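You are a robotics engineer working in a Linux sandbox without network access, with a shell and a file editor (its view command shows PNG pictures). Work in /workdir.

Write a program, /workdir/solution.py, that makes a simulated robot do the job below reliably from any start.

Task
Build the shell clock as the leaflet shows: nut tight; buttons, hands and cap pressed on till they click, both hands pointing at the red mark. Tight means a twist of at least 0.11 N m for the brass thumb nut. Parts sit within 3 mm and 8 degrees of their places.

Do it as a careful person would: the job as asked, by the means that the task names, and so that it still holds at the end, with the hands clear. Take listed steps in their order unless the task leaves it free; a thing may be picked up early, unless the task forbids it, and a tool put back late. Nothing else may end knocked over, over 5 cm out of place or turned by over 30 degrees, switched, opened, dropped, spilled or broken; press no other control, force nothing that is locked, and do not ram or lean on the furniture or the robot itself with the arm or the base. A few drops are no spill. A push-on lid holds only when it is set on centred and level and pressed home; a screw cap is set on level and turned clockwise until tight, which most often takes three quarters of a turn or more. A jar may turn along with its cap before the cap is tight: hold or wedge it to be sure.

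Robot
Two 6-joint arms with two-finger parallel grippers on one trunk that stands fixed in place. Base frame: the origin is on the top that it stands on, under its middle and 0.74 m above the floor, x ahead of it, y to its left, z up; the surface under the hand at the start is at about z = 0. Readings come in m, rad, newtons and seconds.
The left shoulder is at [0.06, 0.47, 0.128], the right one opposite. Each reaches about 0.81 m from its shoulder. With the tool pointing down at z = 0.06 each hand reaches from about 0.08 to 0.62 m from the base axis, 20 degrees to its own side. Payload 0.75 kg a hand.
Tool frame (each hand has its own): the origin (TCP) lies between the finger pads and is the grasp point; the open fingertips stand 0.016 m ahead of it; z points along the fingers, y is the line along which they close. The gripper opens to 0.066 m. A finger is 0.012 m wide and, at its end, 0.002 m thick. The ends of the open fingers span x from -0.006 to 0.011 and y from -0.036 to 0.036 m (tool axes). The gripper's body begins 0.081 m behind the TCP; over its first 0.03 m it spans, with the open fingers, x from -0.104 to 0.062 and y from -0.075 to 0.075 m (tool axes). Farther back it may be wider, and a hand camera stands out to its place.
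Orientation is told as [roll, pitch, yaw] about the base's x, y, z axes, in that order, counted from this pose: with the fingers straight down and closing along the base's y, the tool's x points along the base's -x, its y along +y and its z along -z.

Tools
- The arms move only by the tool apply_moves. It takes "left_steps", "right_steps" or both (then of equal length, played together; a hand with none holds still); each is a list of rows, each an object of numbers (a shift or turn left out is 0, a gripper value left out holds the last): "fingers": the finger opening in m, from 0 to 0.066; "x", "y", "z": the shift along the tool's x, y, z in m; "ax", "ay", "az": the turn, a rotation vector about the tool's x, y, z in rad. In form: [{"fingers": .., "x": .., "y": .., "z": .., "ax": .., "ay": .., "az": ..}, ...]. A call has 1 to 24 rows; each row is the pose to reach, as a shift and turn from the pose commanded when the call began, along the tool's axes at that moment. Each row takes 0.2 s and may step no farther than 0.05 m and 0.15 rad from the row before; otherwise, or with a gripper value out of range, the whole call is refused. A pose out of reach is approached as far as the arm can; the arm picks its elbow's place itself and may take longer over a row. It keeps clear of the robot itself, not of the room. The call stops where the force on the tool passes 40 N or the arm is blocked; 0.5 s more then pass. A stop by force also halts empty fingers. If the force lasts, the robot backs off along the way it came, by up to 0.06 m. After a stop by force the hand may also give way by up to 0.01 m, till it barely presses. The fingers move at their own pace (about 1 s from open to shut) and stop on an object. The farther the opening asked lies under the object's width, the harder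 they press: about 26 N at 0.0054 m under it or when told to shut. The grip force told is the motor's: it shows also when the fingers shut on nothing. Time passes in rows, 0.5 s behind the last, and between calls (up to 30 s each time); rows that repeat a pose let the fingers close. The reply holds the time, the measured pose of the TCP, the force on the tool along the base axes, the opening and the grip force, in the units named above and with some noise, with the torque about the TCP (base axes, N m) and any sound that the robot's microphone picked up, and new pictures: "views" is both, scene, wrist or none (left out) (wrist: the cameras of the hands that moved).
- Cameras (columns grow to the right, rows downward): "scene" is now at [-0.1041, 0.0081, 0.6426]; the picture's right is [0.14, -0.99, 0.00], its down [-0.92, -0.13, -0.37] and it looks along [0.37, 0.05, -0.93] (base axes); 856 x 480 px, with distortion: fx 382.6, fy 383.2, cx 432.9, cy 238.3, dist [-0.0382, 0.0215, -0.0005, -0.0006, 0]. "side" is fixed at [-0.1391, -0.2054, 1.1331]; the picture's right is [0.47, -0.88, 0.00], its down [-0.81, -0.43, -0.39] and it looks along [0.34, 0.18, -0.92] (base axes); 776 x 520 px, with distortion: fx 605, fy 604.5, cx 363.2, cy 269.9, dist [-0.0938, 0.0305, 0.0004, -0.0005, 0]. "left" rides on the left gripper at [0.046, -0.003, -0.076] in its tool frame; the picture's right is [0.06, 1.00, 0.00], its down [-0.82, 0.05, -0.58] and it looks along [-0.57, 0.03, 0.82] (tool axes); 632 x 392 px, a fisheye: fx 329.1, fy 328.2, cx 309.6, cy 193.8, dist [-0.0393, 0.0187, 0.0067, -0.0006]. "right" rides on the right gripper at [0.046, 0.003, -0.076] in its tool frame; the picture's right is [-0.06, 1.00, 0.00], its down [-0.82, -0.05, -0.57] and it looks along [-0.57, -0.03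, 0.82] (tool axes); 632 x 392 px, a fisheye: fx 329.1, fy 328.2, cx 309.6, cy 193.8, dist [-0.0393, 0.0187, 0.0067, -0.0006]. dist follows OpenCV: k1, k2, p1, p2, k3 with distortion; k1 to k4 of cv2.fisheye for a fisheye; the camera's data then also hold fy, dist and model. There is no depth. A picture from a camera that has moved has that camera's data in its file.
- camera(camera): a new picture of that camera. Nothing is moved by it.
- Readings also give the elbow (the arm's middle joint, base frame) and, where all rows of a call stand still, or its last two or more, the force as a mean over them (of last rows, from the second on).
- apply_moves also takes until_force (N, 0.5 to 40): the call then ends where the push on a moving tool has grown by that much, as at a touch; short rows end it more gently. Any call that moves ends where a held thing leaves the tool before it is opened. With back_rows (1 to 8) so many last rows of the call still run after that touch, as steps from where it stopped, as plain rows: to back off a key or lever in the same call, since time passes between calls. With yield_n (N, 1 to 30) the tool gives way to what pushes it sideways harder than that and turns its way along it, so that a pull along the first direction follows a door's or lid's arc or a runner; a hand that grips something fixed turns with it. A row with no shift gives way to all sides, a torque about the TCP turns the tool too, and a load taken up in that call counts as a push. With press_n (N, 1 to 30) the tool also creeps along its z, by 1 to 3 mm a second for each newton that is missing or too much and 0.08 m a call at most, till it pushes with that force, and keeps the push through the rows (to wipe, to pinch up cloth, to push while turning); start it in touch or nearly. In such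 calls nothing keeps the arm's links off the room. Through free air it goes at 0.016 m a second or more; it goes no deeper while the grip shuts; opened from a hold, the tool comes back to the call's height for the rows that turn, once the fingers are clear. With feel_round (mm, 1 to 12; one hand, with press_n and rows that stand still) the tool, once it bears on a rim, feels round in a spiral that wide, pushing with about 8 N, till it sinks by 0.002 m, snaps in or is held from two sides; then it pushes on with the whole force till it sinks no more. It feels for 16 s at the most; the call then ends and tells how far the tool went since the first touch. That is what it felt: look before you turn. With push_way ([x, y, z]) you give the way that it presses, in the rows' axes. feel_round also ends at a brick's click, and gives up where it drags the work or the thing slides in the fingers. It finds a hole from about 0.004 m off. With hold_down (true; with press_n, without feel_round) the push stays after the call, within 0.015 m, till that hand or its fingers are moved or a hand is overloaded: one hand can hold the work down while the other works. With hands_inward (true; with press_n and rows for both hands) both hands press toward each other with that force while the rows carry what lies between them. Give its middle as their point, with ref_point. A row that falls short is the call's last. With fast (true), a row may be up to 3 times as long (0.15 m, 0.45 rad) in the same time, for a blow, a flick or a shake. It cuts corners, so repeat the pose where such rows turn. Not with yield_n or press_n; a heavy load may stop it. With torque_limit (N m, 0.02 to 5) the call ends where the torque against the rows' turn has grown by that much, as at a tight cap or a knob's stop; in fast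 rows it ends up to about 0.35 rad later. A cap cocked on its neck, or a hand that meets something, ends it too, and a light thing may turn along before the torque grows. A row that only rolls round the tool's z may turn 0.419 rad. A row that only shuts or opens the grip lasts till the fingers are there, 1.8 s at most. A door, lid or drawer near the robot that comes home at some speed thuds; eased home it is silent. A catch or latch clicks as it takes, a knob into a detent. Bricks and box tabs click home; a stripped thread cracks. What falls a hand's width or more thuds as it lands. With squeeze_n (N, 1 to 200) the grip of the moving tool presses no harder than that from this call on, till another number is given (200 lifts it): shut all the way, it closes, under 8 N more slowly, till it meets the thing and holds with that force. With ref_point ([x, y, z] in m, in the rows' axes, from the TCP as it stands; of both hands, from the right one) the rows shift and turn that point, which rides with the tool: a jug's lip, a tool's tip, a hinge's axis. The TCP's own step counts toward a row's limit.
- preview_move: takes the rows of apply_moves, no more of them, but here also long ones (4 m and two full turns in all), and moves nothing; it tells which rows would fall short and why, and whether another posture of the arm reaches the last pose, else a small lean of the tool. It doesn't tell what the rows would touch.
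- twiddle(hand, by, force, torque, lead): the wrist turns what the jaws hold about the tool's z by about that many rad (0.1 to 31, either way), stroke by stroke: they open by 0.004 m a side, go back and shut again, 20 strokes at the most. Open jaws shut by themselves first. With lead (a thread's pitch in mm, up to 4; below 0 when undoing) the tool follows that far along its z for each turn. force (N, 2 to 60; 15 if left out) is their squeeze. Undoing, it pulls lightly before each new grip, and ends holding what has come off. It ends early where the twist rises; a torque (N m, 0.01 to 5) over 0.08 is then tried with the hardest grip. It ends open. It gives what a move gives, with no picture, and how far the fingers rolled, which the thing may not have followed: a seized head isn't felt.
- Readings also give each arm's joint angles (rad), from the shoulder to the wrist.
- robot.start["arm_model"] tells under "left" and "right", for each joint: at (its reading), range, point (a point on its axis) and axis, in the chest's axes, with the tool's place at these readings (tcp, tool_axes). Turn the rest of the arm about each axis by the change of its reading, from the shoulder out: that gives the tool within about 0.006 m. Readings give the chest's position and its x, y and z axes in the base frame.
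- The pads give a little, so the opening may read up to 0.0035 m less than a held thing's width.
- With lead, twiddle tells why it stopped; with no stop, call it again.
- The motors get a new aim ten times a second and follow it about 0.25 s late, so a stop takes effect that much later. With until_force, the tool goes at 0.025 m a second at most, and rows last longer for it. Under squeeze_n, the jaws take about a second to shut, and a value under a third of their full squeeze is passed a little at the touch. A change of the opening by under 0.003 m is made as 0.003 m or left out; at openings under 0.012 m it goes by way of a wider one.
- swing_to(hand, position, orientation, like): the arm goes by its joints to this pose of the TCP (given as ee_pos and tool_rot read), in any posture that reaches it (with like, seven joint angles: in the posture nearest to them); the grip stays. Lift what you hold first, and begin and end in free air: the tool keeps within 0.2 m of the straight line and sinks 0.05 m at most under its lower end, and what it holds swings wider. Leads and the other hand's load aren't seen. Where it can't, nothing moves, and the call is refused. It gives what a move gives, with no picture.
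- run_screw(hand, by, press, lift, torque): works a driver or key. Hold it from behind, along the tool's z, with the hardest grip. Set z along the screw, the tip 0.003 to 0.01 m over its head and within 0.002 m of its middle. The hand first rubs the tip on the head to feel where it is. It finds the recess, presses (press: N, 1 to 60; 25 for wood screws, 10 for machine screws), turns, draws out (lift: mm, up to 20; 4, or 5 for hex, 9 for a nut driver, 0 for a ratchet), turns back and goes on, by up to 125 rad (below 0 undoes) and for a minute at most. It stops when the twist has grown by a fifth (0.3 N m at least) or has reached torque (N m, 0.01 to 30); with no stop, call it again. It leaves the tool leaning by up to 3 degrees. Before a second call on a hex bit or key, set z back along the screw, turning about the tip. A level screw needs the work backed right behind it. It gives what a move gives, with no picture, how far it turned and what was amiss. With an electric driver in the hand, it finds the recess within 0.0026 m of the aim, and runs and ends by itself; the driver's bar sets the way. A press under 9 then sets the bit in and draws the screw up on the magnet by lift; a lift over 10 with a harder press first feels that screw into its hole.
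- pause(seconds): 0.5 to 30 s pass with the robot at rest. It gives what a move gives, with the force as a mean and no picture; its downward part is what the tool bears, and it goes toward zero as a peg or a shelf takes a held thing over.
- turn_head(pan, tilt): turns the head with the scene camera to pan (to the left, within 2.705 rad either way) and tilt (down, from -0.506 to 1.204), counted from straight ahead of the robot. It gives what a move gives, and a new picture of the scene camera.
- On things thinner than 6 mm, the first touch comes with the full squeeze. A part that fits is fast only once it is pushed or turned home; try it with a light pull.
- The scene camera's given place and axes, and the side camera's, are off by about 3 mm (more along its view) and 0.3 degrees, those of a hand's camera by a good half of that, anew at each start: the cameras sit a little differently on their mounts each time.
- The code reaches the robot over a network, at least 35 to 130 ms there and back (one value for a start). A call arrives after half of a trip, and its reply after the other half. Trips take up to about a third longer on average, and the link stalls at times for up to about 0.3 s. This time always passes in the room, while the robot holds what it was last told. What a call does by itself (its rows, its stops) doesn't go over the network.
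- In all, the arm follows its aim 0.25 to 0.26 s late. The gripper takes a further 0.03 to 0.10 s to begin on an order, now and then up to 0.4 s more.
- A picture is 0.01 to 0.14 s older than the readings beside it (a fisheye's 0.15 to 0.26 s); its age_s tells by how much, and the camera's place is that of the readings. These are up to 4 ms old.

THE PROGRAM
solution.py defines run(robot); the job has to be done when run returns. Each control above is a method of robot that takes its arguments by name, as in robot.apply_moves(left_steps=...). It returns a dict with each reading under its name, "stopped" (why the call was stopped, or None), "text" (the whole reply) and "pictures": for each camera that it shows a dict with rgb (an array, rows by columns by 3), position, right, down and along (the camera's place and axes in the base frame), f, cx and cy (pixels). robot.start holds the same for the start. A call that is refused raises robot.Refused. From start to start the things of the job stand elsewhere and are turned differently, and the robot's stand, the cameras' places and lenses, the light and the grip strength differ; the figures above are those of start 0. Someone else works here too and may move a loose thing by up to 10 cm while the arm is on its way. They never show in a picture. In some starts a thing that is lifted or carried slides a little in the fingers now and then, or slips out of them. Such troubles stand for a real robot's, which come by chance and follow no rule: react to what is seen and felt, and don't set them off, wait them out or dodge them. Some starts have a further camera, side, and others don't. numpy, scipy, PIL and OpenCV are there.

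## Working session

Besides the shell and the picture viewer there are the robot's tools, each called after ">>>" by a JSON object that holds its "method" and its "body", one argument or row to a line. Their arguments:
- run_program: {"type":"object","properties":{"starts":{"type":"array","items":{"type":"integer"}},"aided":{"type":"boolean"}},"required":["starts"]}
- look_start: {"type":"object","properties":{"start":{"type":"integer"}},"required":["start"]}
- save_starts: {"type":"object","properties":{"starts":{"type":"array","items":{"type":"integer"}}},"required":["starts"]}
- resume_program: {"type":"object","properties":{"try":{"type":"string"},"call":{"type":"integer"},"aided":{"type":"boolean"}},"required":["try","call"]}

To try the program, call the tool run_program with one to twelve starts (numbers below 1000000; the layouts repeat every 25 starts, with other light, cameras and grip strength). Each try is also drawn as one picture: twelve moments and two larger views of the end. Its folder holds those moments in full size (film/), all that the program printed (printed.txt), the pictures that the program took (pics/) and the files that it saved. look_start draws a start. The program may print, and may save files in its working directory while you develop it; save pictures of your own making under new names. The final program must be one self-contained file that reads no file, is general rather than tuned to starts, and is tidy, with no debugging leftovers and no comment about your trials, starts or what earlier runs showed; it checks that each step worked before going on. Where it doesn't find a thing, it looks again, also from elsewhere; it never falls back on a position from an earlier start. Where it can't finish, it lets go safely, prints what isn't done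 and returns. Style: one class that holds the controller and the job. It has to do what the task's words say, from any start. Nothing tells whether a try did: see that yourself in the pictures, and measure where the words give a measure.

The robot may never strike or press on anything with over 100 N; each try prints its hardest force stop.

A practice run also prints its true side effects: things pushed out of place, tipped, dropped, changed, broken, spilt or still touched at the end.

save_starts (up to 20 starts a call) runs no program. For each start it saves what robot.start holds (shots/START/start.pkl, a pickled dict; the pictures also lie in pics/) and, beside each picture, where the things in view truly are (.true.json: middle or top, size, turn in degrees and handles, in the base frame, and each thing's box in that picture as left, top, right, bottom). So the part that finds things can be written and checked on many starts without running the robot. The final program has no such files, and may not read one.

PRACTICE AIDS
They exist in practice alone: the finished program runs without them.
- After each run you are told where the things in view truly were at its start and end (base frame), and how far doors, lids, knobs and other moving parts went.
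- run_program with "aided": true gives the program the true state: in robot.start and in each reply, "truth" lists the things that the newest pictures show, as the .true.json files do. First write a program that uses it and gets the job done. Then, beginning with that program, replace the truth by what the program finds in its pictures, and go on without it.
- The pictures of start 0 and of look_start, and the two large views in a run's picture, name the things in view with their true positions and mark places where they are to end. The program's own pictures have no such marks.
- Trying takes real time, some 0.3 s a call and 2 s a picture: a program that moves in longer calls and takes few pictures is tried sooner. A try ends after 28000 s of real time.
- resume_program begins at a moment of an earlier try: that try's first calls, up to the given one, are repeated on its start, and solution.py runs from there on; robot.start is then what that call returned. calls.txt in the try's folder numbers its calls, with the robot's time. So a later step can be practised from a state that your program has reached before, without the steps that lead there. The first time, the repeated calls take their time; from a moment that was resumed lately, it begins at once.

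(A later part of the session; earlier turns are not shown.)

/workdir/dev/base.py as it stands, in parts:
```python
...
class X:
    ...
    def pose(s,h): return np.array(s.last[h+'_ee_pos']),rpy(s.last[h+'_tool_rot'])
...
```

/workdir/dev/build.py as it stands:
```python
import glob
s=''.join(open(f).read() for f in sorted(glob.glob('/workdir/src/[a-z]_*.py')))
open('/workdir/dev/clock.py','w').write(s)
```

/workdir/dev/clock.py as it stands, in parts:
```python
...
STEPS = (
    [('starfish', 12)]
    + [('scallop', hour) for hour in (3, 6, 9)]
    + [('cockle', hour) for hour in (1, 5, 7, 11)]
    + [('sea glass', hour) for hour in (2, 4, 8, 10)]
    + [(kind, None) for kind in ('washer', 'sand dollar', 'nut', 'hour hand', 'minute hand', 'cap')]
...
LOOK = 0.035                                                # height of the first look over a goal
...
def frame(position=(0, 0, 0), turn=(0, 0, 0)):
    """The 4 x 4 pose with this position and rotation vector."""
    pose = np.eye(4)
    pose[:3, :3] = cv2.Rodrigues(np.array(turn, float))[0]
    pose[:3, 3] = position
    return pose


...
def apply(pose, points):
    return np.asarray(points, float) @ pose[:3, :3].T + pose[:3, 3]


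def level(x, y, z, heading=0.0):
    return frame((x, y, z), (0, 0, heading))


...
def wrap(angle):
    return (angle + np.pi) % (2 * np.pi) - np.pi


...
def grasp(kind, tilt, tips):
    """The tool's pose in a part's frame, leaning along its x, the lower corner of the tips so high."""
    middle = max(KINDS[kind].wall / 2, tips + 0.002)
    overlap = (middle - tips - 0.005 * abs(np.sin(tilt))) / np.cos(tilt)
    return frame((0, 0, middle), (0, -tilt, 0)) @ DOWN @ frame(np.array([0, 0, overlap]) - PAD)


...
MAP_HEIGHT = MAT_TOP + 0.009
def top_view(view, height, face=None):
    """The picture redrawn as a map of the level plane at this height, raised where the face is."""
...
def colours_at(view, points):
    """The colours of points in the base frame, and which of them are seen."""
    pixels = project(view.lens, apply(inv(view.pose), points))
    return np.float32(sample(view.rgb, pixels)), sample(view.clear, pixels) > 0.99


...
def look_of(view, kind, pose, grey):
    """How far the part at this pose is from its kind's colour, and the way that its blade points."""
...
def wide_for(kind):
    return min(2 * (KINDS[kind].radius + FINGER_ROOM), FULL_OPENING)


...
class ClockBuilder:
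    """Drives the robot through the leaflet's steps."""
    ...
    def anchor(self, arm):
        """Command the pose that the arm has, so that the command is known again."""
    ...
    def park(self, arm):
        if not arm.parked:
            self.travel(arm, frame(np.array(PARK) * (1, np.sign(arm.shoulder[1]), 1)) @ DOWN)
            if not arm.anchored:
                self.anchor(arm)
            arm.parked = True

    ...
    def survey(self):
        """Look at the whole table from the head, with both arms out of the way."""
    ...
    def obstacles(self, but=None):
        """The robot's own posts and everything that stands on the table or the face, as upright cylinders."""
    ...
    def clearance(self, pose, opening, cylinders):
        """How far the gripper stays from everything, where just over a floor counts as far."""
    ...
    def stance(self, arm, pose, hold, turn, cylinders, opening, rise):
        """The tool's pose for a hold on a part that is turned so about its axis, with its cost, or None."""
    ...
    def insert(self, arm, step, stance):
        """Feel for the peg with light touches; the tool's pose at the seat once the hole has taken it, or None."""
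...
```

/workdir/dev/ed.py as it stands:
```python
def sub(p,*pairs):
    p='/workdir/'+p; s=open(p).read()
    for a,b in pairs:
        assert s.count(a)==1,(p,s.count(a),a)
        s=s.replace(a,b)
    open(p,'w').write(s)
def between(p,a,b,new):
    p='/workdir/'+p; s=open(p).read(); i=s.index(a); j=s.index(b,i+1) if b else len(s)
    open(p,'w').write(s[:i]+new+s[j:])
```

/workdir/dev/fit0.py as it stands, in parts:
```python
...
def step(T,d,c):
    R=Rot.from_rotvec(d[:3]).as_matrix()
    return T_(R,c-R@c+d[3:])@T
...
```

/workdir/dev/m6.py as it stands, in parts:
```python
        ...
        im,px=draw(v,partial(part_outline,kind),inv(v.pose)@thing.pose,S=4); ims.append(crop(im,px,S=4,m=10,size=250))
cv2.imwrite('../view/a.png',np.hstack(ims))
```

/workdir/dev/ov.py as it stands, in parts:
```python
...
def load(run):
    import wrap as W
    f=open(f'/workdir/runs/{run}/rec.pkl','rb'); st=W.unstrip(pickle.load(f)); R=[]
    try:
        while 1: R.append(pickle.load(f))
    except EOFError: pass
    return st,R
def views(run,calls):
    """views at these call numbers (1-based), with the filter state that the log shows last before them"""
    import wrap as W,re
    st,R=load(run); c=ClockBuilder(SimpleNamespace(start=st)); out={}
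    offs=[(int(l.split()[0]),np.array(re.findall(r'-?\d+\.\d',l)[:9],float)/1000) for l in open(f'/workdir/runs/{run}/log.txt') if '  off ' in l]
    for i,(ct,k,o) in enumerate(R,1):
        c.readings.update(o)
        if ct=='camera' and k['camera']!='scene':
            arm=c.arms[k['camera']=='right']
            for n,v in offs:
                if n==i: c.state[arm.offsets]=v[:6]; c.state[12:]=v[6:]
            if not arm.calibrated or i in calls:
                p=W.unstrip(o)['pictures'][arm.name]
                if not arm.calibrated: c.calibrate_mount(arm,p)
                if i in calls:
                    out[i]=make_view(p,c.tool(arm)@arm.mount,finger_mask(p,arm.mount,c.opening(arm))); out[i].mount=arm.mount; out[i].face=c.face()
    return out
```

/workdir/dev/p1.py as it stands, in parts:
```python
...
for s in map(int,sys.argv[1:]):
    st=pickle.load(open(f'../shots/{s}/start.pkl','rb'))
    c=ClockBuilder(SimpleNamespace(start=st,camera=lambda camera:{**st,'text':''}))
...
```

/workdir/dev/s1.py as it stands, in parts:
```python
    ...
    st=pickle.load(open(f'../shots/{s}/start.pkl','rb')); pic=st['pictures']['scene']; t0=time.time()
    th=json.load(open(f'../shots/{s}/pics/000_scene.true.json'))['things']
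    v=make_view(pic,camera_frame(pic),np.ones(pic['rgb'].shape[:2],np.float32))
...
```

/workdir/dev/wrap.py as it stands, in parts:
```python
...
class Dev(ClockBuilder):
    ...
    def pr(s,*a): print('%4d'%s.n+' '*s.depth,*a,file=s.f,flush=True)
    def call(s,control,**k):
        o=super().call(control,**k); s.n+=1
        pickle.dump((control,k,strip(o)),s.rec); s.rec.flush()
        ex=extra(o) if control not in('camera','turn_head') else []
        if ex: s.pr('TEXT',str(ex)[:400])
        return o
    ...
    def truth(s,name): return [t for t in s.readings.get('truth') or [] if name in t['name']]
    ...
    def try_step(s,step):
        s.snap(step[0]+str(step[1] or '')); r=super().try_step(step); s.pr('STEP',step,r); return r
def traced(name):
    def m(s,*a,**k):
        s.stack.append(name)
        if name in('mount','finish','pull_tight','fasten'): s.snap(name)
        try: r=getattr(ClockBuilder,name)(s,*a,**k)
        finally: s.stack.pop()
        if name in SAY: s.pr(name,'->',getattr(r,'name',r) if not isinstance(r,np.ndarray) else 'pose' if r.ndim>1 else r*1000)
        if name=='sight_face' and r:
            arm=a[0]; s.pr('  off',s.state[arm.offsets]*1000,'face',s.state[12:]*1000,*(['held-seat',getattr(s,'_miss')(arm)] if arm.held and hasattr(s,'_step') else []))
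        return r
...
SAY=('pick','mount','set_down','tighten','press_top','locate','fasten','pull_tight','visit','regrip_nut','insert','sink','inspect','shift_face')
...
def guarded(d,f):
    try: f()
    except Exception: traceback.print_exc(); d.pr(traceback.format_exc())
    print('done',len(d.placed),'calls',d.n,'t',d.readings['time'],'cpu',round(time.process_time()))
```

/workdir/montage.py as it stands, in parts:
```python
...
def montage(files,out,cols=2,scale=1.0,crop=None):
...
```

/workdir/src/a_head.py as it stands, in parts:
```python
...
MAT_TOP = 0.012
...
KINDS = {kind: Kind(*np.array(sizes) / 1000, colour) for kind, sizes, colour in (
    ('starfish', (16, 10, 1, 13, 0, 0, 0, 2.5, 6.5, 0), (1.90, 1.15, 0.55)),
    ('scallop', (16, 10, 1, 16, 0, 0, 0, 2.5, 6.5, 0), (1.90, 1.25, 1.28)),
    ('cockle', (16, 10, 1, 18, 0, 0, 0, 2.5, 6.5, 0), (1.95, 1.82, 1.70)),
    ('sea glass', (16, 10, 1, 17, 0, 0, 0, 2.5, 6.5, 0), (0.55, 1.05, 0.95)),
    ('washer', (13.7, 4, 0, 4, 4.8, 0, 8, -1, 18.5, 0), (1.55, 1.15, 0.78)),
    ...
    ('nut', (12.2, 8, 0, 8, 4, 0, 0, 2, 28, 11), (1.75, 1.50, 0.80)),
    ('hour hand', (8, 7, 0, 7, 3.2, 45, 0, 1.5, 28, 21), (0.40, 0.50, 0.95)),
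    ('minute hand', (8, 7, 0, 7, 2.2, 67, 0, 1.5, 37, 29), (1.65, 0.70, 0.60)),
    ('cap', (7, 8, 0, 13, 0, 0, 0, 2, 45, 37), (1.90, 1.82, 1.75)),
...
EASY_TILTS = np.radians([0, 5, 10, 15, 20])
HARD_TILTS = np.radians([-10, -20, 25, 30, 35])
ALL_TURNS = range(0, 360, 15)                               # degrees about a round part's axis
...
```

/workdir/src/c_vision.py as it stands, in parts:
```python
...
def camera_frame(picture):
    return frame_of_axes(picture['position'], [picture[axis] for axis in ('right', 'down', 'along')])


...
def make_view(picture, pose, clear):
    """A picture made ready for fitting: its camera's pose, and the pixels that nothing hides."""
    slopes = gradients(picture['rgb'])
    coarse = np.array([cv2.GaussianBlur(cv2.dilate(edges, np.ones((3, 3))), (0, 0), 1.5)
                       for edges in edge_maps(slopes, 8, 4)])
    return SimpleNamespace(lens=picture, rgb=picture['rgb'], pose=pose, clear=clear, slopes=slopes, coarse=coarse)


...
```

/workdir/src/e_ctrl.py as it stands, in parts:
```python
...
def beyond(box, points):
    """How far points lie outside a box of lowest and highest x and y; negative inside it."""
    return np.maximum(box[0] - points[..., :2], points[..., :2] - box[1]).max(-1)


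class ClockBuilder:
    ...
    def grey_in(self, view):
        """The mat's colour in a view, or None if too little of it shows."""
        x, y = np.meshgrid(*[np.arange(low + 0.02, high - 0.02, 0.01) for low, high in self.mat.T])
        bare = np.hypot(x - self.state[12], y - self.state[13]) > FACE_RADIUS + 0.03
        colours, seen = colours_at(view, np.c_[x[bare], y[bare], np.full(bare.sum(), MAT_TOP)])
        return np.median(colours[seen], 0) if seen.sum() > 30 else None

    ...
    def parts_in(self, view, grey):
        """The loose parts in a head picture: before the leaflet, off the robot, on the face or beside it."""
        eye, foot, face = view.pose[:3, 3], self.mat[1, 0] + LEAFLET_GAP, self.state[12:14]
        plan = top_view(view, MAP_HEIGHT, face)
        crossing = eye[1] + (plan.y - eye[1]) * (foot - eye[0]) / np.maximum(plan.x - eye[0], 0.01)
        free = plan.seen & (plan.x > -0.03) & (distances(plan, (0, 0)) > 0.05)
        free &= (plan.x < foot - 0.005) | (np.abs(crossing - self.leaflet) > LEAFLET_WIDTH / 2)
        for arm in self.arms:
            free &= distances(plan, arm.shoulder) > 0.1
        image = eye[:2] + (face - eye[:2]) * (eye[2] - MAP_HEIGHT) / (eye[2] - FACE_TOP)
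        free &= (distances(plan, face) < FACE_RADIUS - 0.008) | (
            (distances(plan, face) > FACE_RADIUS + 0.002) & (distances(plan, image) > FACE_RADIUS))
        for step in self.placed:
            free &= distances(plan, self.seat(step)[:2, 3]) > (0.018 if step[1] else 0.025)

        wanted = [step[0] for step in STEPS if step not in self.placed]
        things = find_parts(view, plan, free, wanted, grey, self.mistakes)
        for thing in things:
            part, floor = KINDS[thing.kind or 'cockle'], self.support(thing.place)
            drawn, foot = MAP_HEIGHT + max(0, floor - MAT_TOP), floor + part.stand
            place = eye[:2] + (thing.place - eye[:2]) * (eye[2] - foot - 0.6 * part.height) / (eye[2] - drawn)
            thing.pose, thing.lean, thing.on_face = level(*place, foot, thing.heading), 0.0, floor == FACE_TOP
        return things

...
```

```bash
cd /workdir/dev; cat > p2.py <<'E'
from ov import *
import time
for s,kind in [a.split(':') for a in sys.argv[1:]]:
    st=pickle.load(open(f'../shots/{s}/start.pkl','rb')); th=json.load(open(f'../shots/{s}/pics/000_scene.true.json'))['things']
    c=ClockBuilder(SimpleNamespace(start=st,camera=lambda camera:{**st,'text':''}))
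    for a in c.arms: a.parked=True
    c.survey(); step=[x for x in STEPS if x[0].startswith(kind)][-1]; c.placed=STEPS[:STEPS.index(step)]
    ks={k for k,_ in STEPS[STEPS.index(step):]}; c.things=[t for t in c.things if t.kind in ks]
    th0=min([t for t in c.things if t.kind==step[0]],key=lambda t:min(norm(t.place-a.shoulder[:2]) for a in c.arms))
    print(s,th0.kind,th0.pose[:3,3],round(th0.heading,2),round(th0.doubt,1),c.mat.ravel(),[(t['centre'],t['yaw'],t['tilt']) for t in th if norm(th0.place-t['centre'][:2])<.04])
    arm=c.arms[int(th0.place[1]<0)]; cyl=c.obstacles(but=th0)
    for tilt in(-30,-20,0,20):
        h=grasp(th0.kind,np.radians(tilt),.0015)
        print('  ',tilt,' '.join('%d:%.0f%s'%(t,1000*c.clearance(th0.pose@frame(turn=(0,0,np.radians(t)))@h,wide_for(th0.kind),cyl),'+' if c.stance(arm,th0.pose,h,t,cyl,wide_for(th0.kind),LOOK) else '') for t in range(0,360,30)))
E
python p2.py 8:hour 14:hour 18:hour 16:min 24:sea
```

```text
8 hour hand [ 0.1342 -0.3228  0.    ] 2.67 2.2 [ 0.134 -0.382  0.474  0.364] []
   -30 0:-8 30:-29 60:-90 90:-75 120:-91 150:-29 180:-11 210:-7 240:-13 270:-17 300:-16 330:-12
   -20 0:-9 30:-29 60:-86 90:-67 120:-87 150:-30 180:-11 210:-8 240:-13 270:-17 300:-16 330:-12
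   0 0:-12 30:-28 60:-62 90:-41 120:-62 150:-28 180:-12 210:-26 240:-14 270:-17 300:-17 330:-26
   20 0:-12 30:-29 60:-23 90:-17 120:-23 150:-29 180:-10 210:-30 240:-43 270:-22 300:-43 330:-30
14 hour hand [ 0.1892 -0.3237  0.    ] 3.82 2.2 [ 0.182 -0.53   0.514  0.206] []
   -30 0:-47 30:-56 60:-21 90:-19 120:-17 150:-14 180:-19 210:-19 240:-19 270:-17 300:-9 330:-48
   -20 0:-39 30:-49 60:-22 90:-19 120:-17 150:-14 180:-19 210:-19 240:-19 270:-17 300:-9 330:-46
   0 0:-20 30:-22 60:-21 90:-20 120:-17 150:-14 180:-20 210:-20 240:-20 270:-20 300:-18 330:-32
   20 0:-20 30:-20 60:-20 90:-17 120:-10 150:-19 180:-14 210:-20 240:-20 270:-20 300:-18 330:-15
18 hour hand [ 0.1851 -0.3018  0.    ] 0.79 3.2 [ 0.182 -0.472  0.52   0.268] []
   -30 0:-18 30:-19 60:-18 90:-12 120:-4 150:-38 180:-32 210:-45 240:-19 270:-18 300:-12 330:-12
   -20 0:-18 30:-19 60:-18 90:-12 120:-9 150:-35 180:-24 210:-37 240:-19 270:-18 300:-11 330:-11
   0 0:-18 30:-20 60:-20 90:-19 120:-13 150:-19 180:-19 210:-20 240:-20 270:-18 300:-12 330:-12
   20 0:-11 30:-18 60:-20 90:-18 120:-12 150:-12 180:-18 210:-20 240:-18 270:-11 300:-10 330:-10
16 minute hand [0.4852 0.0333 0.    ] 1.83 1.7 [ 0.128 -0.43   0.466  0.306] []
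   -30 0:-35 30:-22 60:-16 90:-16 120:-22 150:-35 180:-95 210:-135 240:-120 270:-138 300:-91 330:-60
   -20 0:-37 30:-24 60:-18 90:-18 120:-24 150:-37 180:-83 210:-120 240:-111 270:-121 300:-87 330:-52
   0 0:-48 30:-54 60:-37 90:-37 120:-54 150:-48 180:-59 210:-85 240:-71 270:-80 300:-85 330:-49
   20 0:-65 30:-83 60:-65 90:-74 120:-83 150:-52 180:-37 210:-46 240:-31 270:-31 300:-46 330:-37
24 sea glass [0.1175 0.366  0.    ] 0.0 1.5 [ 0.08  -0.376  0.414  0.36 ] [([0.112, 0.36, 0.021], -70.0, 0)]
   -30 0:-36 30:-54 60:-70 90:-81 120:-82 150:-84 180:-67 210:-54 240:-34 270:-1+ 300:-9 330:-17
   -20 0:-53 30:-52 60:-70 90:-77 120:-83 150:-81 180:-69 210:-50 240:-51 270:-15 300:-9 330:-18
   0 0:-69 30:-50 60:-71 90:-80 120:-86 150:-83 180:-68 210:-52 240:-71 270:-49 300:-38 330:-53
   20 0:-67 30:-52 60:-70 90:-58 120:-47 150:-62 180:-67 210:-53 240:-68 270:-74 300:-67 330:-78
```

```bash
cd /workdir/dev; cat > p3.py <<'E'
from ov import *
ims=[]
for s in sys.argv[1:]:
    st=pickle.load(open(f'../shots/{s}/start.pkl','rb')); pic=st['pictures']['scene']
    c=ClockBuilder(SimpleNamespace(start=st,camera=lambda camera:{**st,'text':''}))
    for a in c.arms: a.parked=True
    c.survey(); v=make_view(pic,camera_frame(pic),np.ones(pic['rgb'].shape[:2],np.float32))
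    im=np.uint8(top_view(v,.015).rgb)[...,::-1].copy(); im=cv2.resize(im,None,fx=1.5,fy=1.5,interpolation=cv2.INTER_CUBIC)
    px=lambda p:(int(1.5*(p[1]+.661)/.002),int(1.5*(p[0]+.081)/.002))
    cv2.rectangle(im,px(c.mat[0]),px(c.mat[1]),(0,0,255))
    for x in c.things:
        if x.kind in('cap','hour hand','minute hand'):
            cv2.circle(im,px(x.place),11,{'c':(0,0,0),'h':(255,0,0),'m':(0,0,255)}[x.kind[0]])
    im=im[::-1,::-1][70:450,470:900].copy(); cv2.putText(im,str(s),(3,14),0,.5,(0,0,255)); ims.append(im)
montage(ims,'../view/a.png',3)
E
python p3.py 8 14 16 18 20 7
```

```text
(no output)
```

View /workdir/view/a.png

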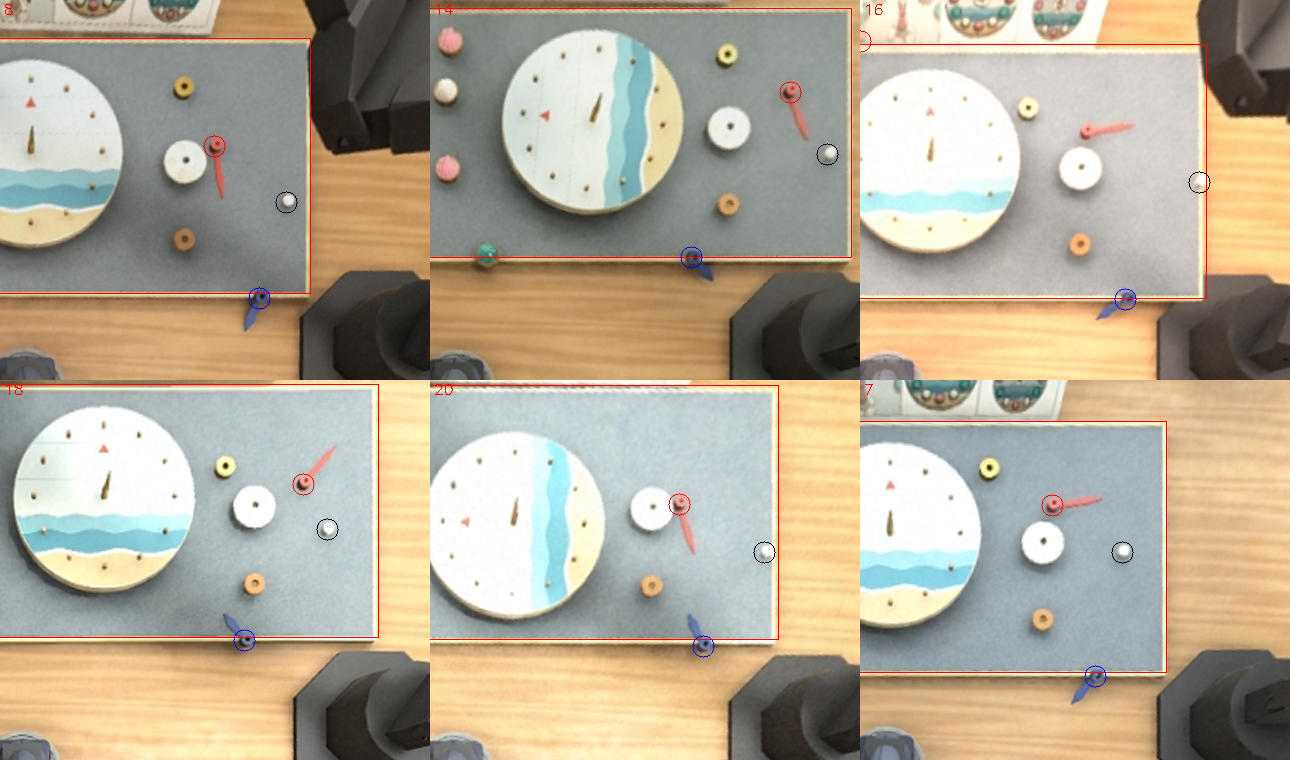

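```bash
cd /workdir/dev; python - <<'E'
from ed import *
sub('src/a_head.py',("[-10, -20, 25, 30, 35]","[-10, -20, 25, 30, -30, 35]"))
sub('src/e_ctrl.py',("(plan.x < foot - 0.005)","(plan.x < self.mat[1, 0] - 0.003)"),
("            drawn, foot = MAP","""            if beyond(self.mat, thing.place) < part.radius + 0.006:
                floor = max(floor, MAT_TOP)
            drawn, foot = MAP"""))
E
python build.py; cat > p4.py <<'E'
from ov import *
import os
rows={}
for s in sorted(map(int,os.listdir('../shots'))):
    st=pickle.load(open(f'../shots/{s}/start.pkl','rb')); pic=st['pictures']['scene']
    c=ClockBuilder(SimpleNamespace(start=st,camera=lambda camera:{**st,'text':''}))
    for a in c.arms: a.parked=True
    c.survey(); v=make_view(pic,camera_frame(pic),np.ones(pic['rgb'].shape[:2],np.float32)); g=c.grey_in(v); out='%4d'%s
    plan=top_view(v,MAP_HEIGHT)
    for k in('hour hand','minute hand','cap'):
        t=[t for t in c.things if t.kind==k]
        if not t: out+=' | none'; continue
        t=t[0]; p=level(*t.place,MAP_HEIGHT-.6*KINDS[k].height); m,h=look_of(v,k,p,g)
        col=colours_at(v,apply(p@level(0,0,0,h),[[KINDS[k].blade*f,0,.002 if KINDS[k].blade else .01] for f in(.5,.6,.7)]))[0].mean(0)/g
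        out+=' | %s d%.1f col%.1f %s'%(np.int32(t.place*100),t.doubt,m/10,col.round(1))
    print(out)
E
python p4.py | sed 's/  */ /g'
```

```text
 0 | [ 5 -27] d2.4 col1.7 [0.6 0.7 1. ] | [ 27 -29] d1.8 col0.8 [1.4 0.8 0.7] | [ 20 -34] d0.2 col0.1 [1.5 1.4 1.3]
 1 | [13 -5] d3.0 col2.2 [0.7 0.8 1.1] | [ 37 -22] d2.0 col1.2 [1.5 0.8 0.7] | [ 29 -32] d1.0 col0.3 [1.7 1.6 1.6]
 2 | [ 7 -13] d2.5 col1.9 [0.8 0.8 1.2] | [ 35 -24] d1.4 col0.9 [1.6 0.7 0.6] | [ 28 -30] d0.7 col0.4 [1.9 1.8 1.7]
 3 | [ 7 -11] d2.7 col2.0 [0.7 0.8 1.1] | [ 34 -33] d2.2 col1.0 [1.6 0.9 0.8] | [ 31 -38] d0.4 col0.1 [1.6 1.6 1.6]
 4 | [ 25 -37] d2.3 col1.5 [0.7 0.8 1.1] | [ 42 -28] d1.9 col1.2 [1.6 0.8 0.8] | [ 34 -38] d0.3 col0.1 [1.8 1.8 1.8]
 5 | [ 24 -32] d3.1 col1.8 [0.7 0.8 1.1] | [ 41 -32] d2.8 col1.9 [1.5 0.8 0.8] | [ 32 -39] d0.5 col0.2 [1.7 1.6 1.6]
 6 | [ 17 -24] d2.9 col1.6 [0.6 0.6 0.9] | [ 34 -30] d2.1 col1.3 [1.6 0.8 0.8] | [ 32 -36] d1.2 col0.4 [1.7 1.6 1.5]
 7 | [ 13 -28] d2.6 col1.6 [0.6 0.7 1. ] | [ 35 -22] d2.2 col1.3 [1.5 0.9 0.8] | [ 29 -31] d0.5 col0.2 [1.7 1.5 1.5]
 8 | [ 12 -31] d2.2 col1.4 [0.6 0.7 1.1] | [ 33 -25] d1.6 col1.0 [1.6 0.7 0.6] | [ 25 -34] d0.8 col0.6 [1.8 1.8 1.8]
 9 | [ 4 -24] d3.4 col2.5 [0.8 0.9 1.2] | [ 36 -35] d2.3 col1.3 [1.6 0.9 0.8] | [ 31 -38] d0.6 col0.2 [1.7 1.6 1.6]
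 10 | [ 21 -34] d2.5 col1.4 [0.6 0.7 1.1] | [ 35 -27] d2.4 col1.5 [1.6 0.9 0.8] | [ 29 -36] d1.6 col0.5 [1.9 1.8 1.7]
 11 | [ 17 -24] d2.2 col1.5 [0.6 0.7 1.1] | [ 30 -24] d2.3 col1.1 [1.5 0.8 0.7] | [ 24 -30] d0.7 col0.4 [1.6 1.5 1.5]
 12 | [ 16 -22] d2.2 col1.4 [0.5 0.6 1. ] | [ 36 -19] d2.1 col1.1 [1.5 0.9 0.8] | [ 26 -33] d0.5 col0.1 [1.6 1.5 1.6]
 13 | [ 21 -30] d3.4 col2.3 [0.7 0.7 1. ] | [ 38 -33] d2.2 col1.2 [1.4 0.9 0.9] | [ 34 -44] d1.6 col0.9 [1.5 1.4 1.3]
 14 | [ 18 -31] d2.2 col1.1 [0.4 0.5 0.7] | [ 40 -44] d2.6 col1.8 [1.5 0.9 0.8] | [ 32 -49] d0.9 col0.7 [1.8 1.7 1.7]
 15 | [ 14 -30] d2.4 col1.4 [0.5 0.6 0.9] | [ 26 -12] d2.1 col1.2 [1.4 0.7 0.6] | [ 27 -34] d0.6 col0.3 [1.6 1.7 1.7]
 16 | [ 12 -32] d2.3 col1.6 [0.5 0.6 0.9] | [ 34 -26] d1.9 col0.8 [1.2 0.8 0.7] | [ 28 -41] d1.2 col0.3 [1.3 1.3 1.3]
 17 | [ 10 -28] d3.0 col2.3 [0.7 0.8 1.1] | [ 33 -21] d2.7 col1.3 [1.4 1. 1. ] | [ 29 -31] d1.5 col0.1 [1.5 1.4 1.3]
 18 | [ 17 -29] d3.2 col2.0 [0.6 0.7 0.9] | [ 38 -37] d2.5 col1.0 [1.5 0.9 0.8] | [ 32 -40] d0.5 col0.1 [1.6 1.5 1.5]
 19 | [ 10 -27] d2.1 col1.3 [0.6 0.7 1. ] | [ 36 -24] d2.2 col1.4 [1.5 0.8 0.7] | [ 29 -31] d0.7 col0.5 [2. 1.8 1.7]
 20 | [ 17 -33] d3.2 col2.0 [0.6 0.6 0.9] | [ 36 -29] d1.9 col1.0 [1.3 0.8 0.7] | [ 29 -41] d1.2 col0.2 [1.4 1.3 1.3]
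 21 | [ 26 -28] d2.9 col2.0 [0.7 0.8 1.1] | [ 35 -34] d2.4 col1.2 [1.6 0.8 0.7] | [ 31 -38] d0.2 col0.1 [1.7 1.6 1.6]
 22 | [ 23 -28] d2.5 col1.6 [0.5 0.6 0.9] | [ 32 -26] d1.8 col0.8 [1.4 0.8 0.7] | [ 25 -34] d0.4 col0.0 [1.4 1.3 1.3]
 23 | [ 3 -7] d2.9 col2.1 [0.7 0.8 1.1] | [ 31 -27] d2.0 col1.0 [1.5 0.8 0.8] | [ 26 -30] d0.3 col0.1 [1.6 1.5 1.5]
 24 | [ 8 -29] d2.3 col1.3 [0.6 0.8 1.1] | [ 29 -29] d1.5 col1.0 [1.6 0.7 0.6] | [ 23 -37] d1.3 col0.7 [2.1 2. 1.8]
 25 | [ 5 -27] d2.0 col1.3 [0.5 0.6 0.9] | [ 27 -29] d2.1 col1.2 [1.6 0.8 0.7] | [ 20 -34] d0.3 col0.1 [1.7 1.6 1.5]
 26 | [13 -5] d2.9 col2.2 [0.7 0.8 1.1] | [ 38 -22] d2.0 col1.2 [1.5 0.7 0.6] | [ 29 -32] d1.1 col0.3 [1.7 1.6 1.5]
 27 | [ 7 -13] d3.0 col2.3 [0.8 0.8 1.1] | [ 34 -24] d1.8 col1.1 [1.5 0.8 0.7] | [ 27 -30] d0.4 col0.1 [1.6 1.6 1.6]
 28 | [39 -4] d3.6 col3.5 [1.6 1.2 1.1] | [ 6 -11] d3.1 col2.3 [1.5 1.1 0.8] | [58 6] d2.2 col0.9 [1.4 1.3 1.2]
 33 | [ 12 -30] d2.1 col1.2 [0.6 0.7 1. ] | [ 32 -24] d1.9 col1.3 [1.6 0.8 0.7] | [ 25 -33] d0.8 col0.6 [1.9 1.8 1.8]
 38 | [ 20 -30] d2.6 col1.7 [0.6 0.7 1.1] | [ 37 -32] d2.4 col1.5 [1.5 0.8 0.8] | [ 33 -43] d1.2 col0.7 [1.7 1.5 1.5]
 39 | [ 17 -30] d2.6 col1.6 [0.5 0.6 0.9] | [ 39 -43] d2.1 col1.0 [1.5 0.9 0.8] | [ 31 -48] d0.5 col0.0 [1.6 1.6 1.6]
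 58 | [ 12 -30] d2.3 col1.5 [0.7 0.8 1.2] | [ 32 -24] d2.0 col1.5 [1.7 0.9 0.8] | [ 25 -33] d0.4 col0.1 [1.9 1.7 1.6]
 108 | [ 12 -31] d2.5 col1.5 [0.6 0.7 1. ] | [ 32 -25] d2.0 col1.3 [1.5 0.7 0.6] | [ 25 -34] d0.6 col0.4 [1.8 1.6 1.5]
1003 | [ 6 -12] d2.7 col1.9 [0.7 0.8 1.1] | [ 34 -34] d2.7 col1.5 [1.6 0.9 0.8] | [ 31 -39] d0.8 col0.6 [1.8 1.8 1.8]
1008 | [ 12 -30] d3.0 col2.1 [0.7 0.8 1.1] | [ 32 -25] d1.7 col0.8 [1.4 0.8 0.7] | [ 24 -34] d0.2 col0.1 [1.5 1.5 1.5]
```

```bash
cd /workdir/dev; python - <<'E'
from ed import *
sub('src/a_head.py',("(0.40, 0.50, 0.95)","(0.55, 0.65, 1.03)"),("(1.65, 0.70, 0.60)","(1.55, 0.80, 0.70)"))
sub('dev/wrap.py',("s.pr('STEP',step,r); return r","s.pr('STEP',step,r); return r\n    def say_truth(s,word):\n        for t in s.truth(word): s.pr('NOTE truth',t['name'],np.array(t['centre'])*1000,t['yaw'],'tilt',t['tilt'],t.get('foot_top_z'))"),
("        if name in SAY:","        if name in('locate','inspect','pick') and not s._step[1]: s.say_truth(s._step[0].split()[0] if 'hand' in s._step[0] else s._step[0].split()[-1])\n        if name in SAY:"))
E
python build.py; cd ..; cat > solution.py <<'E'
import sys; sys.path.insert(0,'/workdir/dev')
from wrap import *
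START=int(os.getcwd().split('start')[-1])
def run(robot):
    d=Dev(robot)
    def job():
        for arm in d.arms: d.anchor(arm)
        d.call('turn_head', pan=0.0, tilt=1.15)
        for step in (STEPS[12:] if START in(3,2,6,1,17) else STEPS[15:]):
            if not any(d.try_step(step) for _ in range(4)): break
        for arm in d.arms: d.park(arm)
    guarded(d,job)
E
```

```text
(no output)
```

>>> {"method": "run_program", "body": {
  "starts": [3,2,1,8,14,18,20,0],
  "aided": true
}}

```text
start 3: the program ran to its end; ended at 658 s after 318 calls; force stops 0; side effects: none; picture: runs/018_start3/film.png
truly, at the start (base frame, m): clock face middle [0.346, -0.056, 0.049], turned -90.0 degrees; cork washer middle [0.246, -0.256, 0.022], turned 90.0 degrees; drilled sand dollar middle [0.346, -0.256, 0.024], turned 90.0 degrees; starfish button middle [0.278, 0.282, 0.019], turned 147.0 degrees; scallop button middle [0.485, 0.301, 0.02], turned -73.0 degrees; scallop button middle [0.306, 0.124, 0.02], turned -90.0 degrees; scallop button middle [0.461, 0.124, 0.02], turned -90.0 degrees; cockle button middle [0.386, 0.124, 0.021], turned -90.0 degrees; cockle button middle [0.231, 0.162, 0.021], turned -40.0 degrees; cockle button middle [0.361, 0.227, 0.021], turned -46.0 degrees; cockle button middle [0.444, 0.258, 0.021], turned -149.0 degrees; sea glass button middle [0.176, 0.072, 0.021], turned -87.0 degrees; sea glass button middle [0.386, 0.264, 0.021], turned -90.0 degrees; sea glass button middle [0.296, 0.188, 0.021], turned -69.0 degrees; sea glass button middle [0.2, 0.277, 0.021], turned -107.0 degrees; brass thumb nut middle [0.437, -0.201, 0.016], turned -73.0 degrees
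truly, at the end (base frame, m): clock face middle [0.341, -0.06, 0.049], turned -90.0 degrees; cork washer middle [0.341, -0.061, 0.044], turned -34.0 degrees; drilled sand dollar middle [0.341, -0.06, 0.049], turned -37.0 degrees; starfish button middle [0.278, 0.282, 0.019], turned 147.0 degrees; scallop button middle [0.485, 0.301, 0.02], turned -73.0 degrees; scallop button middle [0.306, 0.124, 0.02], turned -90.0 degrees; scallop button middle [0.461, 0.124, 0.02], turned -90.0 degrees; cockle button middle [0.386, 0.124, 0.021], turned -90.0 degrees; cockle button middle [0.231, 0.162, 0.021], turned -40.0 degrees; cockle button middle [0.361, 0.227, 0.021], turned -46.0 degrees; cockle button middle [0.444, 0.258, 0.021], turned -149.0 degrees; sea glass button middle [0.176, 0.072, 0.021], turned -87.0 degrees; sea glass button middle [0.386, 0.264, 0.021], turned -90.0 degrees; sea glass button middle [0.296, 0.188, 0.021], turned -69.0 degrees; sea glass button middle [0.2, 0.277, 0.021], turned -107.0 degrees; brass thumb nut middle [0.341, -0.06, 0.057], turned 128.0 degrees
done 6 calls 318 t 658.0 cpu 25

start 2: the program ran to its end; ended at 775 s after 371 calls; force stops 0; side effects: none; picture: runs/018_start2/film.png
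truly, at the start (base frame, m): clock face middle [0.296, 0.044, 0.049], turned -90.0 degrees; cork washer middle [0.196, -0.156, 0.022], turned 90.0 degrees; drilled sand dollar middle [0.296, -0.156, 0.024], turned 90.0 degrees; starfish button middle [0.242, 0.401, 0.019], turned -126.0 degrees; scallop button middle [0.414, 0.37, 0.02], turned 141.0 degrees; scallop button middle [0.256, 0.224, 0.02], turned -90.0 degrees; scallop button middle [0.406, 0.261, 0.02], turned 172.0 degrees; cockle button middle [0.336, 0.224, 0.021], turned -90.0 degrees; cockle button middle [0.183, 0.33, 0.021], turned 163.0 degrees; cockle button middle [0.336, 0.294, 0.021], turned -90.0 degrees; cockle button middle [0.411, 0.294, 0.021], turned -90.0 degrees; sea glass button middle [0.082, 0.226, 0.009], turned -148.0 degrees; sea glass button middle [0.341, 0.41, 0.021], turned 45.0 degrees; sea glass button middle [0.258, 0.304, 0.021], turned 50.0 degrees; sea glass button middle [0.184, 0.404, 0.021], turned 92.0 degrees; brass thumb nut middle [0.365, -0.113, 0.016], turned -58.0 degrees
truly, at the end (base frame, m): clock face middle [0.286, 0.028, 0.049], turned -93.0 degrees; cork washer middle [0.286, 0.029, 0.044], turned 26.0 degrees; drilled sand dollar middle [0.286, 0.029, 0.049], turned 24.0 degrees; starfish button middle [0.242, 0.401, 0.019], turned -126.0 degrees; scallop button middle [0.414, 0.37, 0.02], turned 141.0 degrees; scallop button middle [0.256, 0.224, 0.02], turned -90.0 degrees; scallop button middle [0.406, 0.261, 0.02], turned 172.0 degrees; cockle button middle [0.336, 0.224, 0.021], turned -90.0 degrees; cockle button middle [0.183, 0.33, 0.021], turned 163.0 degrees; cockle button middle [0.336, 0.294, 0.021], turned -90.0 degrees;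 cockle button middle [0.411, 0.294, 0.021], turned -90.0 degrees; sea glass button middle [0.082, 0.226, 0.009], turned -148.0 degrees; sea glass button middle [0.341, 0.41, 0.021], turned 45.0 degrees; sea glass button middle [0.258, 0.304, 0.021], turned 50.0 degrees; sea glass button middle [0.184, 0.404, 0.021], turned 92.0 degrees; brass thumb nut middle [0.286, 0.028, 0.057], turned 66.0 degrees
done 6 calls 371 t 774.6 cpu 26

start 1: the program ran to its end; ended at 958 s after 484 calls; force stops 0; side effects: none; picture: runs/018_start1/film.png
truly, at the start (base frame, m): clock face middle [0.346, 0.044, 0.049], turned -90.0 degrees; cork washer middle [0.246, -0.156, 0.022], turned 90.0 degrees; drilled sand dollar middle [0.346, -0.156, 0.024], turned 90.0 degrees; starfish button middle [0.306, 0.364, 0.019], turned -90.0 degrees; scallop button middle [0.439, 0.392, 0.02], turned 76.0 degrees; scallop button middle [0.307, 0.225, 0.02], turned 2.0 degrees; scallop button middle [0.418, 0.271, 0.02], turned -90.0 degrees; cockle button middle [0.386, 0.224, 0.021], turned -90.0 degrees; cockle button middle [0.181, 0.311, 0.021], turned -168.0 degrees; cockle button middle [0.373, 0.351, 0.021], turned 81.0 degrees; cockle button middle [0.505, 0.357, 0.021], turned -91.0 degrees; sea glass button middle [0.179, 0.231, 0.021], turned -15.0 degrees; sea glass button middle [0.386, 0.409, 0.021], turned 54.0 degrees; sea glass button middle [0.319, 0.311, 0.021], turned -62.0 degrees; sea glass button middle [0.195, 0.405, 0.021], turned -156.0 degrees; brass thumb nut middle [0.414, -0.101, 0.016], turned -45.0 degrees
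truly, at the end (base frame, m): clock face middle [0.34, 0.054, 0.049], turned -91.0 degrees; cork washer middle [0.34, 0.055, 0.044], turned -62.0 degrees; drilled sand dollar middle [0.34, 0.055, 0.049], turned -57.0 degrees; starfish button middle [0.306, 0.365, 0.019], turned -90.0 degrees; scallop button middle [0.439, 0.393, 0.02], turned 76.0 degrees; scallop button middle [0.307, 0.226, 0.02], turned 2.0 degrees; scallop button middle [0.418, 0.272, 0.02], turned -90.0 degrees; cockle button middle [0.386, 0.225, 0.021], turned -90.0 degrees; cockle button middle [0.181, 0.312, 0.021], turned -168.0 degrees; cockle button middle [0.373, 0.352, 0.021], turned 81.0 degrees; cockle button middle [0.505, 0.358, 0.021], turned -91.0 degrees; sea glass button middle [0.179, 0.232, 0.021], turned -15.0 degrees; sea glass button middle [0.386, 0.41, 0.021], turned 54.0 degrees; sea glass button middle [0.319, 0.312, 0.021], turned -62.0 degrees; sea glass button middle [0.195, 0.405, 0.021], turned -156.0 degrees; brass thumb nut middle [0.34, 0.054, 0.057], turned 76.0 degrees
done 6 calls 484 t 958.2 cpu 33

start 8: the program ran to its end; ended at 285 s after 146 calls; force stops 0; side effects: none; picture: runs/018_start8/film.png
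truly, at the start (base frame, m): clock face middle [0.296, -0.006, 0.049], turned -90.0 degrees; cork washer middle [0.196, -0.206, 0.022], turned 90.0 degrees; drilled sand dollar middle [0.296, -0.206, 0.024], turned 90.0 degrees; starfish button middle [0.247, 0.358, 0.019], turned -71.0 degrees; scallop button middle [0.432, 0.349, 0.02], turned -36.0 degrees; scallop button middle [0.256, 0.174, 0.02], turned -90.0 degrees; scallop button middle [0.371, 0.2, 0.02], turned 104.0 degrees; cockle button middle [0.317, 0.166, 0.021], turned -70.0 degrees; cockle button middle [0.191, 0.238, 0.021], turned 74.0 degrees; cockle button middle [0.336, 0.244, 0.021], turned -90.0 degrees; cockle button middle [0.512, 0.263, 0.009], turned -92.0 degrees; sea glass button middle [0.13, 0.138, 0.021], turned -71.0 degrees; sea glass button middle [0.336, 0.314, 0.021], turned -90.0 degrees; sea glass button middle [0.256, 0.244, 0.021], turned -90.0 degrees; sea glass button middle [0.186, 0.352, 0.021], turned -11.0 degrees; brass thumb nut middle [0.396, -0.206, 0.016], turned -90.0 degrees
truly, at the end (base frame, m): clock face middle [0.295, -0.007, 0.049], turned -90.0 degrees; cork washer middle [0.196, -0.206, 0.022], turned 90.0 degrees; drilled sand dollar middle [0.296, -0.206, 0.024], turned 90.0 degrees; starfish button middle [0.247, 0.358, 0.019], turned -71.0 degrees; scallop button middle [0.432, 0.349, 0.02], turned -36.0 degrees; scallop button middle [0.256, 0.174, 0.02], turned -90.0 degrees; scallop button middle [0.371, 0.2, 0.02], turned 104.0 degrees; cockle button middle [0.317, 0.166, 0.021], turned -70.0 degrees; cockle button middle [0.191, 0.238, 0.021], turned 74.0 degrees; cockle button middle [0.336, 0.244, 0.021], turned -90.0 degrees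; cockle button middle [0.512, 0.263, 0.009], turned -92.0 degrees; sea glass button middle [0.13, 0.138, 0.021], turned -71.0 degrees; sea glass button middle [0.336, 0.314, 0.021], turned -90.0 degrees; sea glass button middle [0.256, 0.244, 0.021], turned -90.0 degrees; sea glass button middle [0.186, 0.352, 0.021], turned -11.0 degrees; brass thumb nut middle [0.396, -0.206, 0.016], turned -90.0 degrees
done 3 calls 146 t 284.7 cpu 20

start 14: the program ran to its end; ended at 154 s after 60 calls; force stops 0; side effects: none; picture: runs/018_start14/film.png
truly, at the start (base frame, m): clock face middle [0.344, -0.173, 0.049], turned -5.0 degrees; cork washer middle [0.246, -0.356, 0.022], turned 90.0 degrees; drilled sand dollar middle [0.346, -0.356, 0.024], turned 90.0 degrees; starfish button middle [0.326, 0.16, 0.019], turned 139.0 degrees; scallop button middle [0.472, 0.174, 0.02], turned -49.0 degrees; scallop button middle [0.295, 0.013, 0.02], turned 111.0 degrees; scallop button middle [0.464, 0.01, 0.02], turned 106.0 degrees; cockle button middle [0.398, 0.016, 0.021], turned -153.0 degrees; cockle button middle [0.214, 0.131, 0.021], turned 176.0 degrees; cockle button middle [0.386, 0.094, 0.021], turned -90.0 degrees; cockle button middle [0.437, 0.081, 0.021], turned 144.0 degrees; sea glass button middle [0.182, -0.04, 0.021], turned 29.0 degrees; sea glass button middle [0.398, 0.206, 0.021], turned -53.0 degrees; sea glass button middle [0.31, 0.092, 0.021], turned 11.0 degrees; sea glass button middle [0.195, 0.213, 0.021], turned 23.0 degrees; brass thumb nut middle [0.446, -0.356, 0.016], turned -90.0 degrees
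truly, at the end (base frame, m): clock face middle [0.344, -0.173, 0.049], turned -5.0 degrees; cork washer middle [0.246, -0.356, 0.022], turned 90.0 degrees; drilled sand dollar middle [0.346, -0.356, 0.024], turned 90.0 degrees; starfish button middle [0.326, 0.16, 0.019], turned 139.0 degrees; scallop button middle [0.472, 0.174, 0.02], turned -49.0 degrees; scallop button middle [0.295, 0.013, 0.02], turned 111.0 degrees; scallop button middle [0.464, 0.01, 0.02], turned 106.0 degrees; cockle button middle [0.398, 0.016, 0.021], turned -153.0 degrees; cockle button middle [0.214, 0.131, 0.021], turned 176.0 degrees; cockle button middle [0.386, 0.094, 0.021], turned -90.0 degrees; cockle button middle [0.437, 0.081, 0.021], turned 144.0 degrees; sea glass button middle [0.182, -0.04, 0.021], turned 29.0 degrees; sea glass button middle [0.398, 0.206, 0.021], turned -53.0 degrees; sea glass button middle [0.31, 0.092, 0.021], turned 11.0 degrees; sea glass button middle [0.195, 0.213, 0.021], turned 23.0 degrees; brass thumb nut middle [0.446, -0.356, 0.016], turned -90.0 degrees
done 0 calls 60 t 153.7 cpu 30

start 18: the program ran to its end; ended at 190 s after 110 calls; force stops 0; side effects: none; picture: runs/018_start18/film.png
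truly, at the start (base frame, m): clock face middle [0.346, -0.106, 0.049], turned -90.0 degrees; cork washer middle [0.246, -0.306, 0.022], turned 90.0 degrees; drilled sand dollar middle [0.346, -0.306, 0.024], turned 90.0 degrees; starfish button middle [0.306, 0.214, 0.019], turned -90.0 degrees; scallop button middle [0.522, 0.251, 0.017], turned 18.0 degrees; scallop button middle [0.292, 0.105, 0.02], turned 114.0 degrees; scallop button middle [0.454, 0.07, 0.02], turned 89.0 degrees; cockle button middle [0.351, 0.061, 0.021], turned -145.0 degrees; cockle button middle [0.193, 0.14, 0.021], turned -124.0 degrees; cockle button middle [0.346, 0.168, 0.021], turned -124.0 degrees; cockle button middle [0.469, 0.129, 0.021], turned 177.0 degrees; sea glass button middle [0.225, 0.056, 0.021], turned -89.0 degrees; sea glass button middle [0.349, 0.245, 0.021], turned -57.0 degrees; sea glass button middle [0.306, 0.144, 0.021], turned -90.0 degrees; sea glass button middle [0.24, 0.22, 0.021], turned -93.0 degrees; brass thumb nut middle [0.402, -0.27, 0.016], turned -168.0 degrees
truly, at the end (base frame, m): clock face middle [0.345, -0.11, 0.049], turned -90.0 degrees; cork washer middle [0.246, -0.306, 0.022], turned 90.0 degrees; drilled sand dollar middle [0.346, -0.306, 0.024], turned 90.0 degrees; starfish button middle [0.306, 0.214, 0.019], turned -90.0 degrees; scallop button middle [0.522, 0.251, 0.017], turned 18.0 degrees; scallop button middle [0.292, 0.105, 0.02], turned 114.0 degrees; scallop button middle [0.454, 0.07, 0.02], turned 89.0 degrees; cockle button middle [0.351, 0.061, 0.021], turned -145.0 degrees; cockle button middle [0.193, 0.14, 0.021], turned -124.0 degrees; cockle button middle [0.346, 0.168, 0.021], turned -124.0 degrees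; cockle button middle [0.469, 0.129, 0.021], turned 177.0 degrees; sea glass button middle [0.225, 0.056, 0.021], turned -89.0 degrees; sea glass button middle [0.349, 0.245, 0.021], turned -57.0 degrees; sea glass button middle [0.306, 0.144, 0.021], turned -90.0 degrees; sea glass button middle [0.24, 0.22, 0.021], turned -93.0 degrees; brass thumb nut middle [0.402, -0.27, 0.016], turned -168.0 degrees
done 3 calls 110 t 190.3 cpu 13

start 20: the program ran to its end; ended at 273 s after 149 calls; force stops 0; side effects: none; picture: runs/018_start20/film.png
truly, at the start (base frame, m): clock face middle [0.314, -0.074, 0.049], turned -1.0 degrees; cork washer middle [0.246, -0.256, 0.022], turned 90.0 degrees; drilled sand dollar middle [0.346, -0.256, 0.024], turned 90.0 degrees; starfish button middle [0.306, 0.264, 0.019], turned -90.0 degrees; scallop button middle [0.434, 0.309, 0.02], turned 72.0 degrees; scallop button middle [0.306, 0.124, 0.02], turned -90.0 degrees; scallop button middle [0.43, 0.109, 0.02], turned 60.0 degrees; cockle button middle [0.386, 0.124, 0.021], turned -90.0 degrees; cockle button middle [0.168, 0.185, 0.017], turned 157.0 degrees; cockle button middle [0.386, 0.194, 0.021], turned -90.0 degrees; cockle button middle [0.423, 0.193, 0.021], turned 139.0 degrees; sea glass button middle [0.185, 0.117, 0.021], turned 174.0 degrees; sea glass button middle [0.386, 0.264, 0.021], turned -90.0 degrees; sea glass button middle [0.306, 0.194, 0.021], turned -90.0 degrees; sea glass button middle [0.204, 0.282, 0.021], turned -33.0 degrees; brass thumb nut middle [0.35, 0.076, 0.016], turned 134.0 degrees
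truly, at the end (base frame, m): clock face middle [0.31, -0.077, 0.049], turned -1.0 degrees; cork washer middle [0.246, -0.256, 0.022], turned 90.0 degrees; drilled sand dollar middle [0.354, -0.261, 0.024], turned 57.0 degrees; starfish button middle [0.306, 0.264, 0.019], turned -90.0 degrees; scallop button middle [0.434, 0.309, 0.02], turned 72.0 degrees; scallop button middle [0.306, 0.124, 0.02], turned -90.0 degrees; scallop button middle [0.43, 0.109, 0.02], turned 60.0 degrees; cockle button middle [0.386, 0.124, 0.021], turned -90.0 degrees; cockle button middle [0.168, 0.184, 0.017], turned 155.0 degrees; cockle button middle [0.386, 0.194, 0.021], turned -90.0 degrees; cockle button middle [0.423, 0.193, 0.021], turned 139.0 degrees; sea glass button middle [0.185, 0.117, 0.021], turned 174.0 degrees; sea glass button middle [0.386, 0.264, 0.021], turned -90.0 degrees; sea glass button middle [0.306, 0.194, 0.021], turned -90.0 degrees; sea glass button middle [0.204, 0.282, 0.021], turned -33.0 degrees; brass thumb nut middle [0.35, 0.076, 0.016], turned 134.0 degrees
done 1 calls 149 t 273.3 cpu 20

start 0: the program ran to its end; ended at 375 s after 183 calls; force stops 0; side effects: none; picture: runs/018_start0/film.png
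truly, at the start (base frame, m): clock face middle [0.182, 0.026, 0.049], turned 0.0 degrees; cork washer middle [0.146, -0.206, 0.022], turned 90.0 degrees; drilled sand dollar middle [0.246, -0.206, 0.024], turned 90.0 degrees; starfish button middle [0.195, 0.343, 0.019], turned -175.0 degrees; scallop button middle [0.349, 0.351, 0.02], turned -116.0 degrees; scallop button middle [0.206, 0.174, 0.02], turned -90.0 degrees; scallop button middle [0.361, 0.174, 0.02], turned -90.0 degrees; cockle button middle [0.286, 0.174, 0.021], turned -90.0 degrees; cockle button middle [0.041, 0.238, 0.009], turned 135.0 degrees; cockle button middle [0.265, 0.3, 0.021], turned 21.0 degrees; cockle button middle [0.342, 0.247, 0.021], turned 27.0 degrees; sea glass button middle [0.031, 0.174, 0.009], turned 125.0 degrees; sea glass button middle [0.276, 0.359, 0.021], turned -16.0 degrees; sea glass button middle [0.206, 0.244, 0.021], turned -90.0 degrees; sea glass button middle [0.092, 0.354, 0.021], turned 146.0 degrees; brass thumb nut middle [0.327, -0.158, 0.016], turned 25.0 degrees
truly, at the end (base frame, m): clock face middle [0.181, 0.024, 0.049], turned 0.0 degrees; cork washer middle [0.146, -0.206, 0.022], turned 90.0 degrees; drilled sand dollar middle [0.246, -0.206, 0.024], turned 90.0 degrees; starfish button middle [0.195, 0.343, 0.019], turned -175.0 degrees; scallop button middle [0.349, 0.351, 0.02], turned -116.0 degrees; scallop button middle [0.206, 0.174, 0.02], turned -90.0 degrees; scallop button middle [0.361, 0.174, 0.02], turned -90.0 degrees; cockle button middle [0.286, 0.174, 0.021], turned -90.0 degrees; cockle button middle [0.041, 0.238, 0.009], turned 135.0 degrees; cockle button middle [0.265, 0.3, 0.021], turned 21.0 degrees; cockle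 button middle [0.342, 0.247, 0.021], turned 26.0 degrees; sea glass button middle [0.031, 0.174, 0.009], turned 125.0 degrees; sea glass button middle [0.276, 0.359, 0.021], turned -16.0 degrees; sea glass button middle [0.206, 0.244, 0.021], turned -90.0 degrees; sea glass button middle [0.092, 0.354, 0.021], turned 146.0 degrees; brass thumb nut middle [0.327, -0.158, 0.016], turned 25.0 degrees
done 3 calls 183 t 375.2 cpu 21
```

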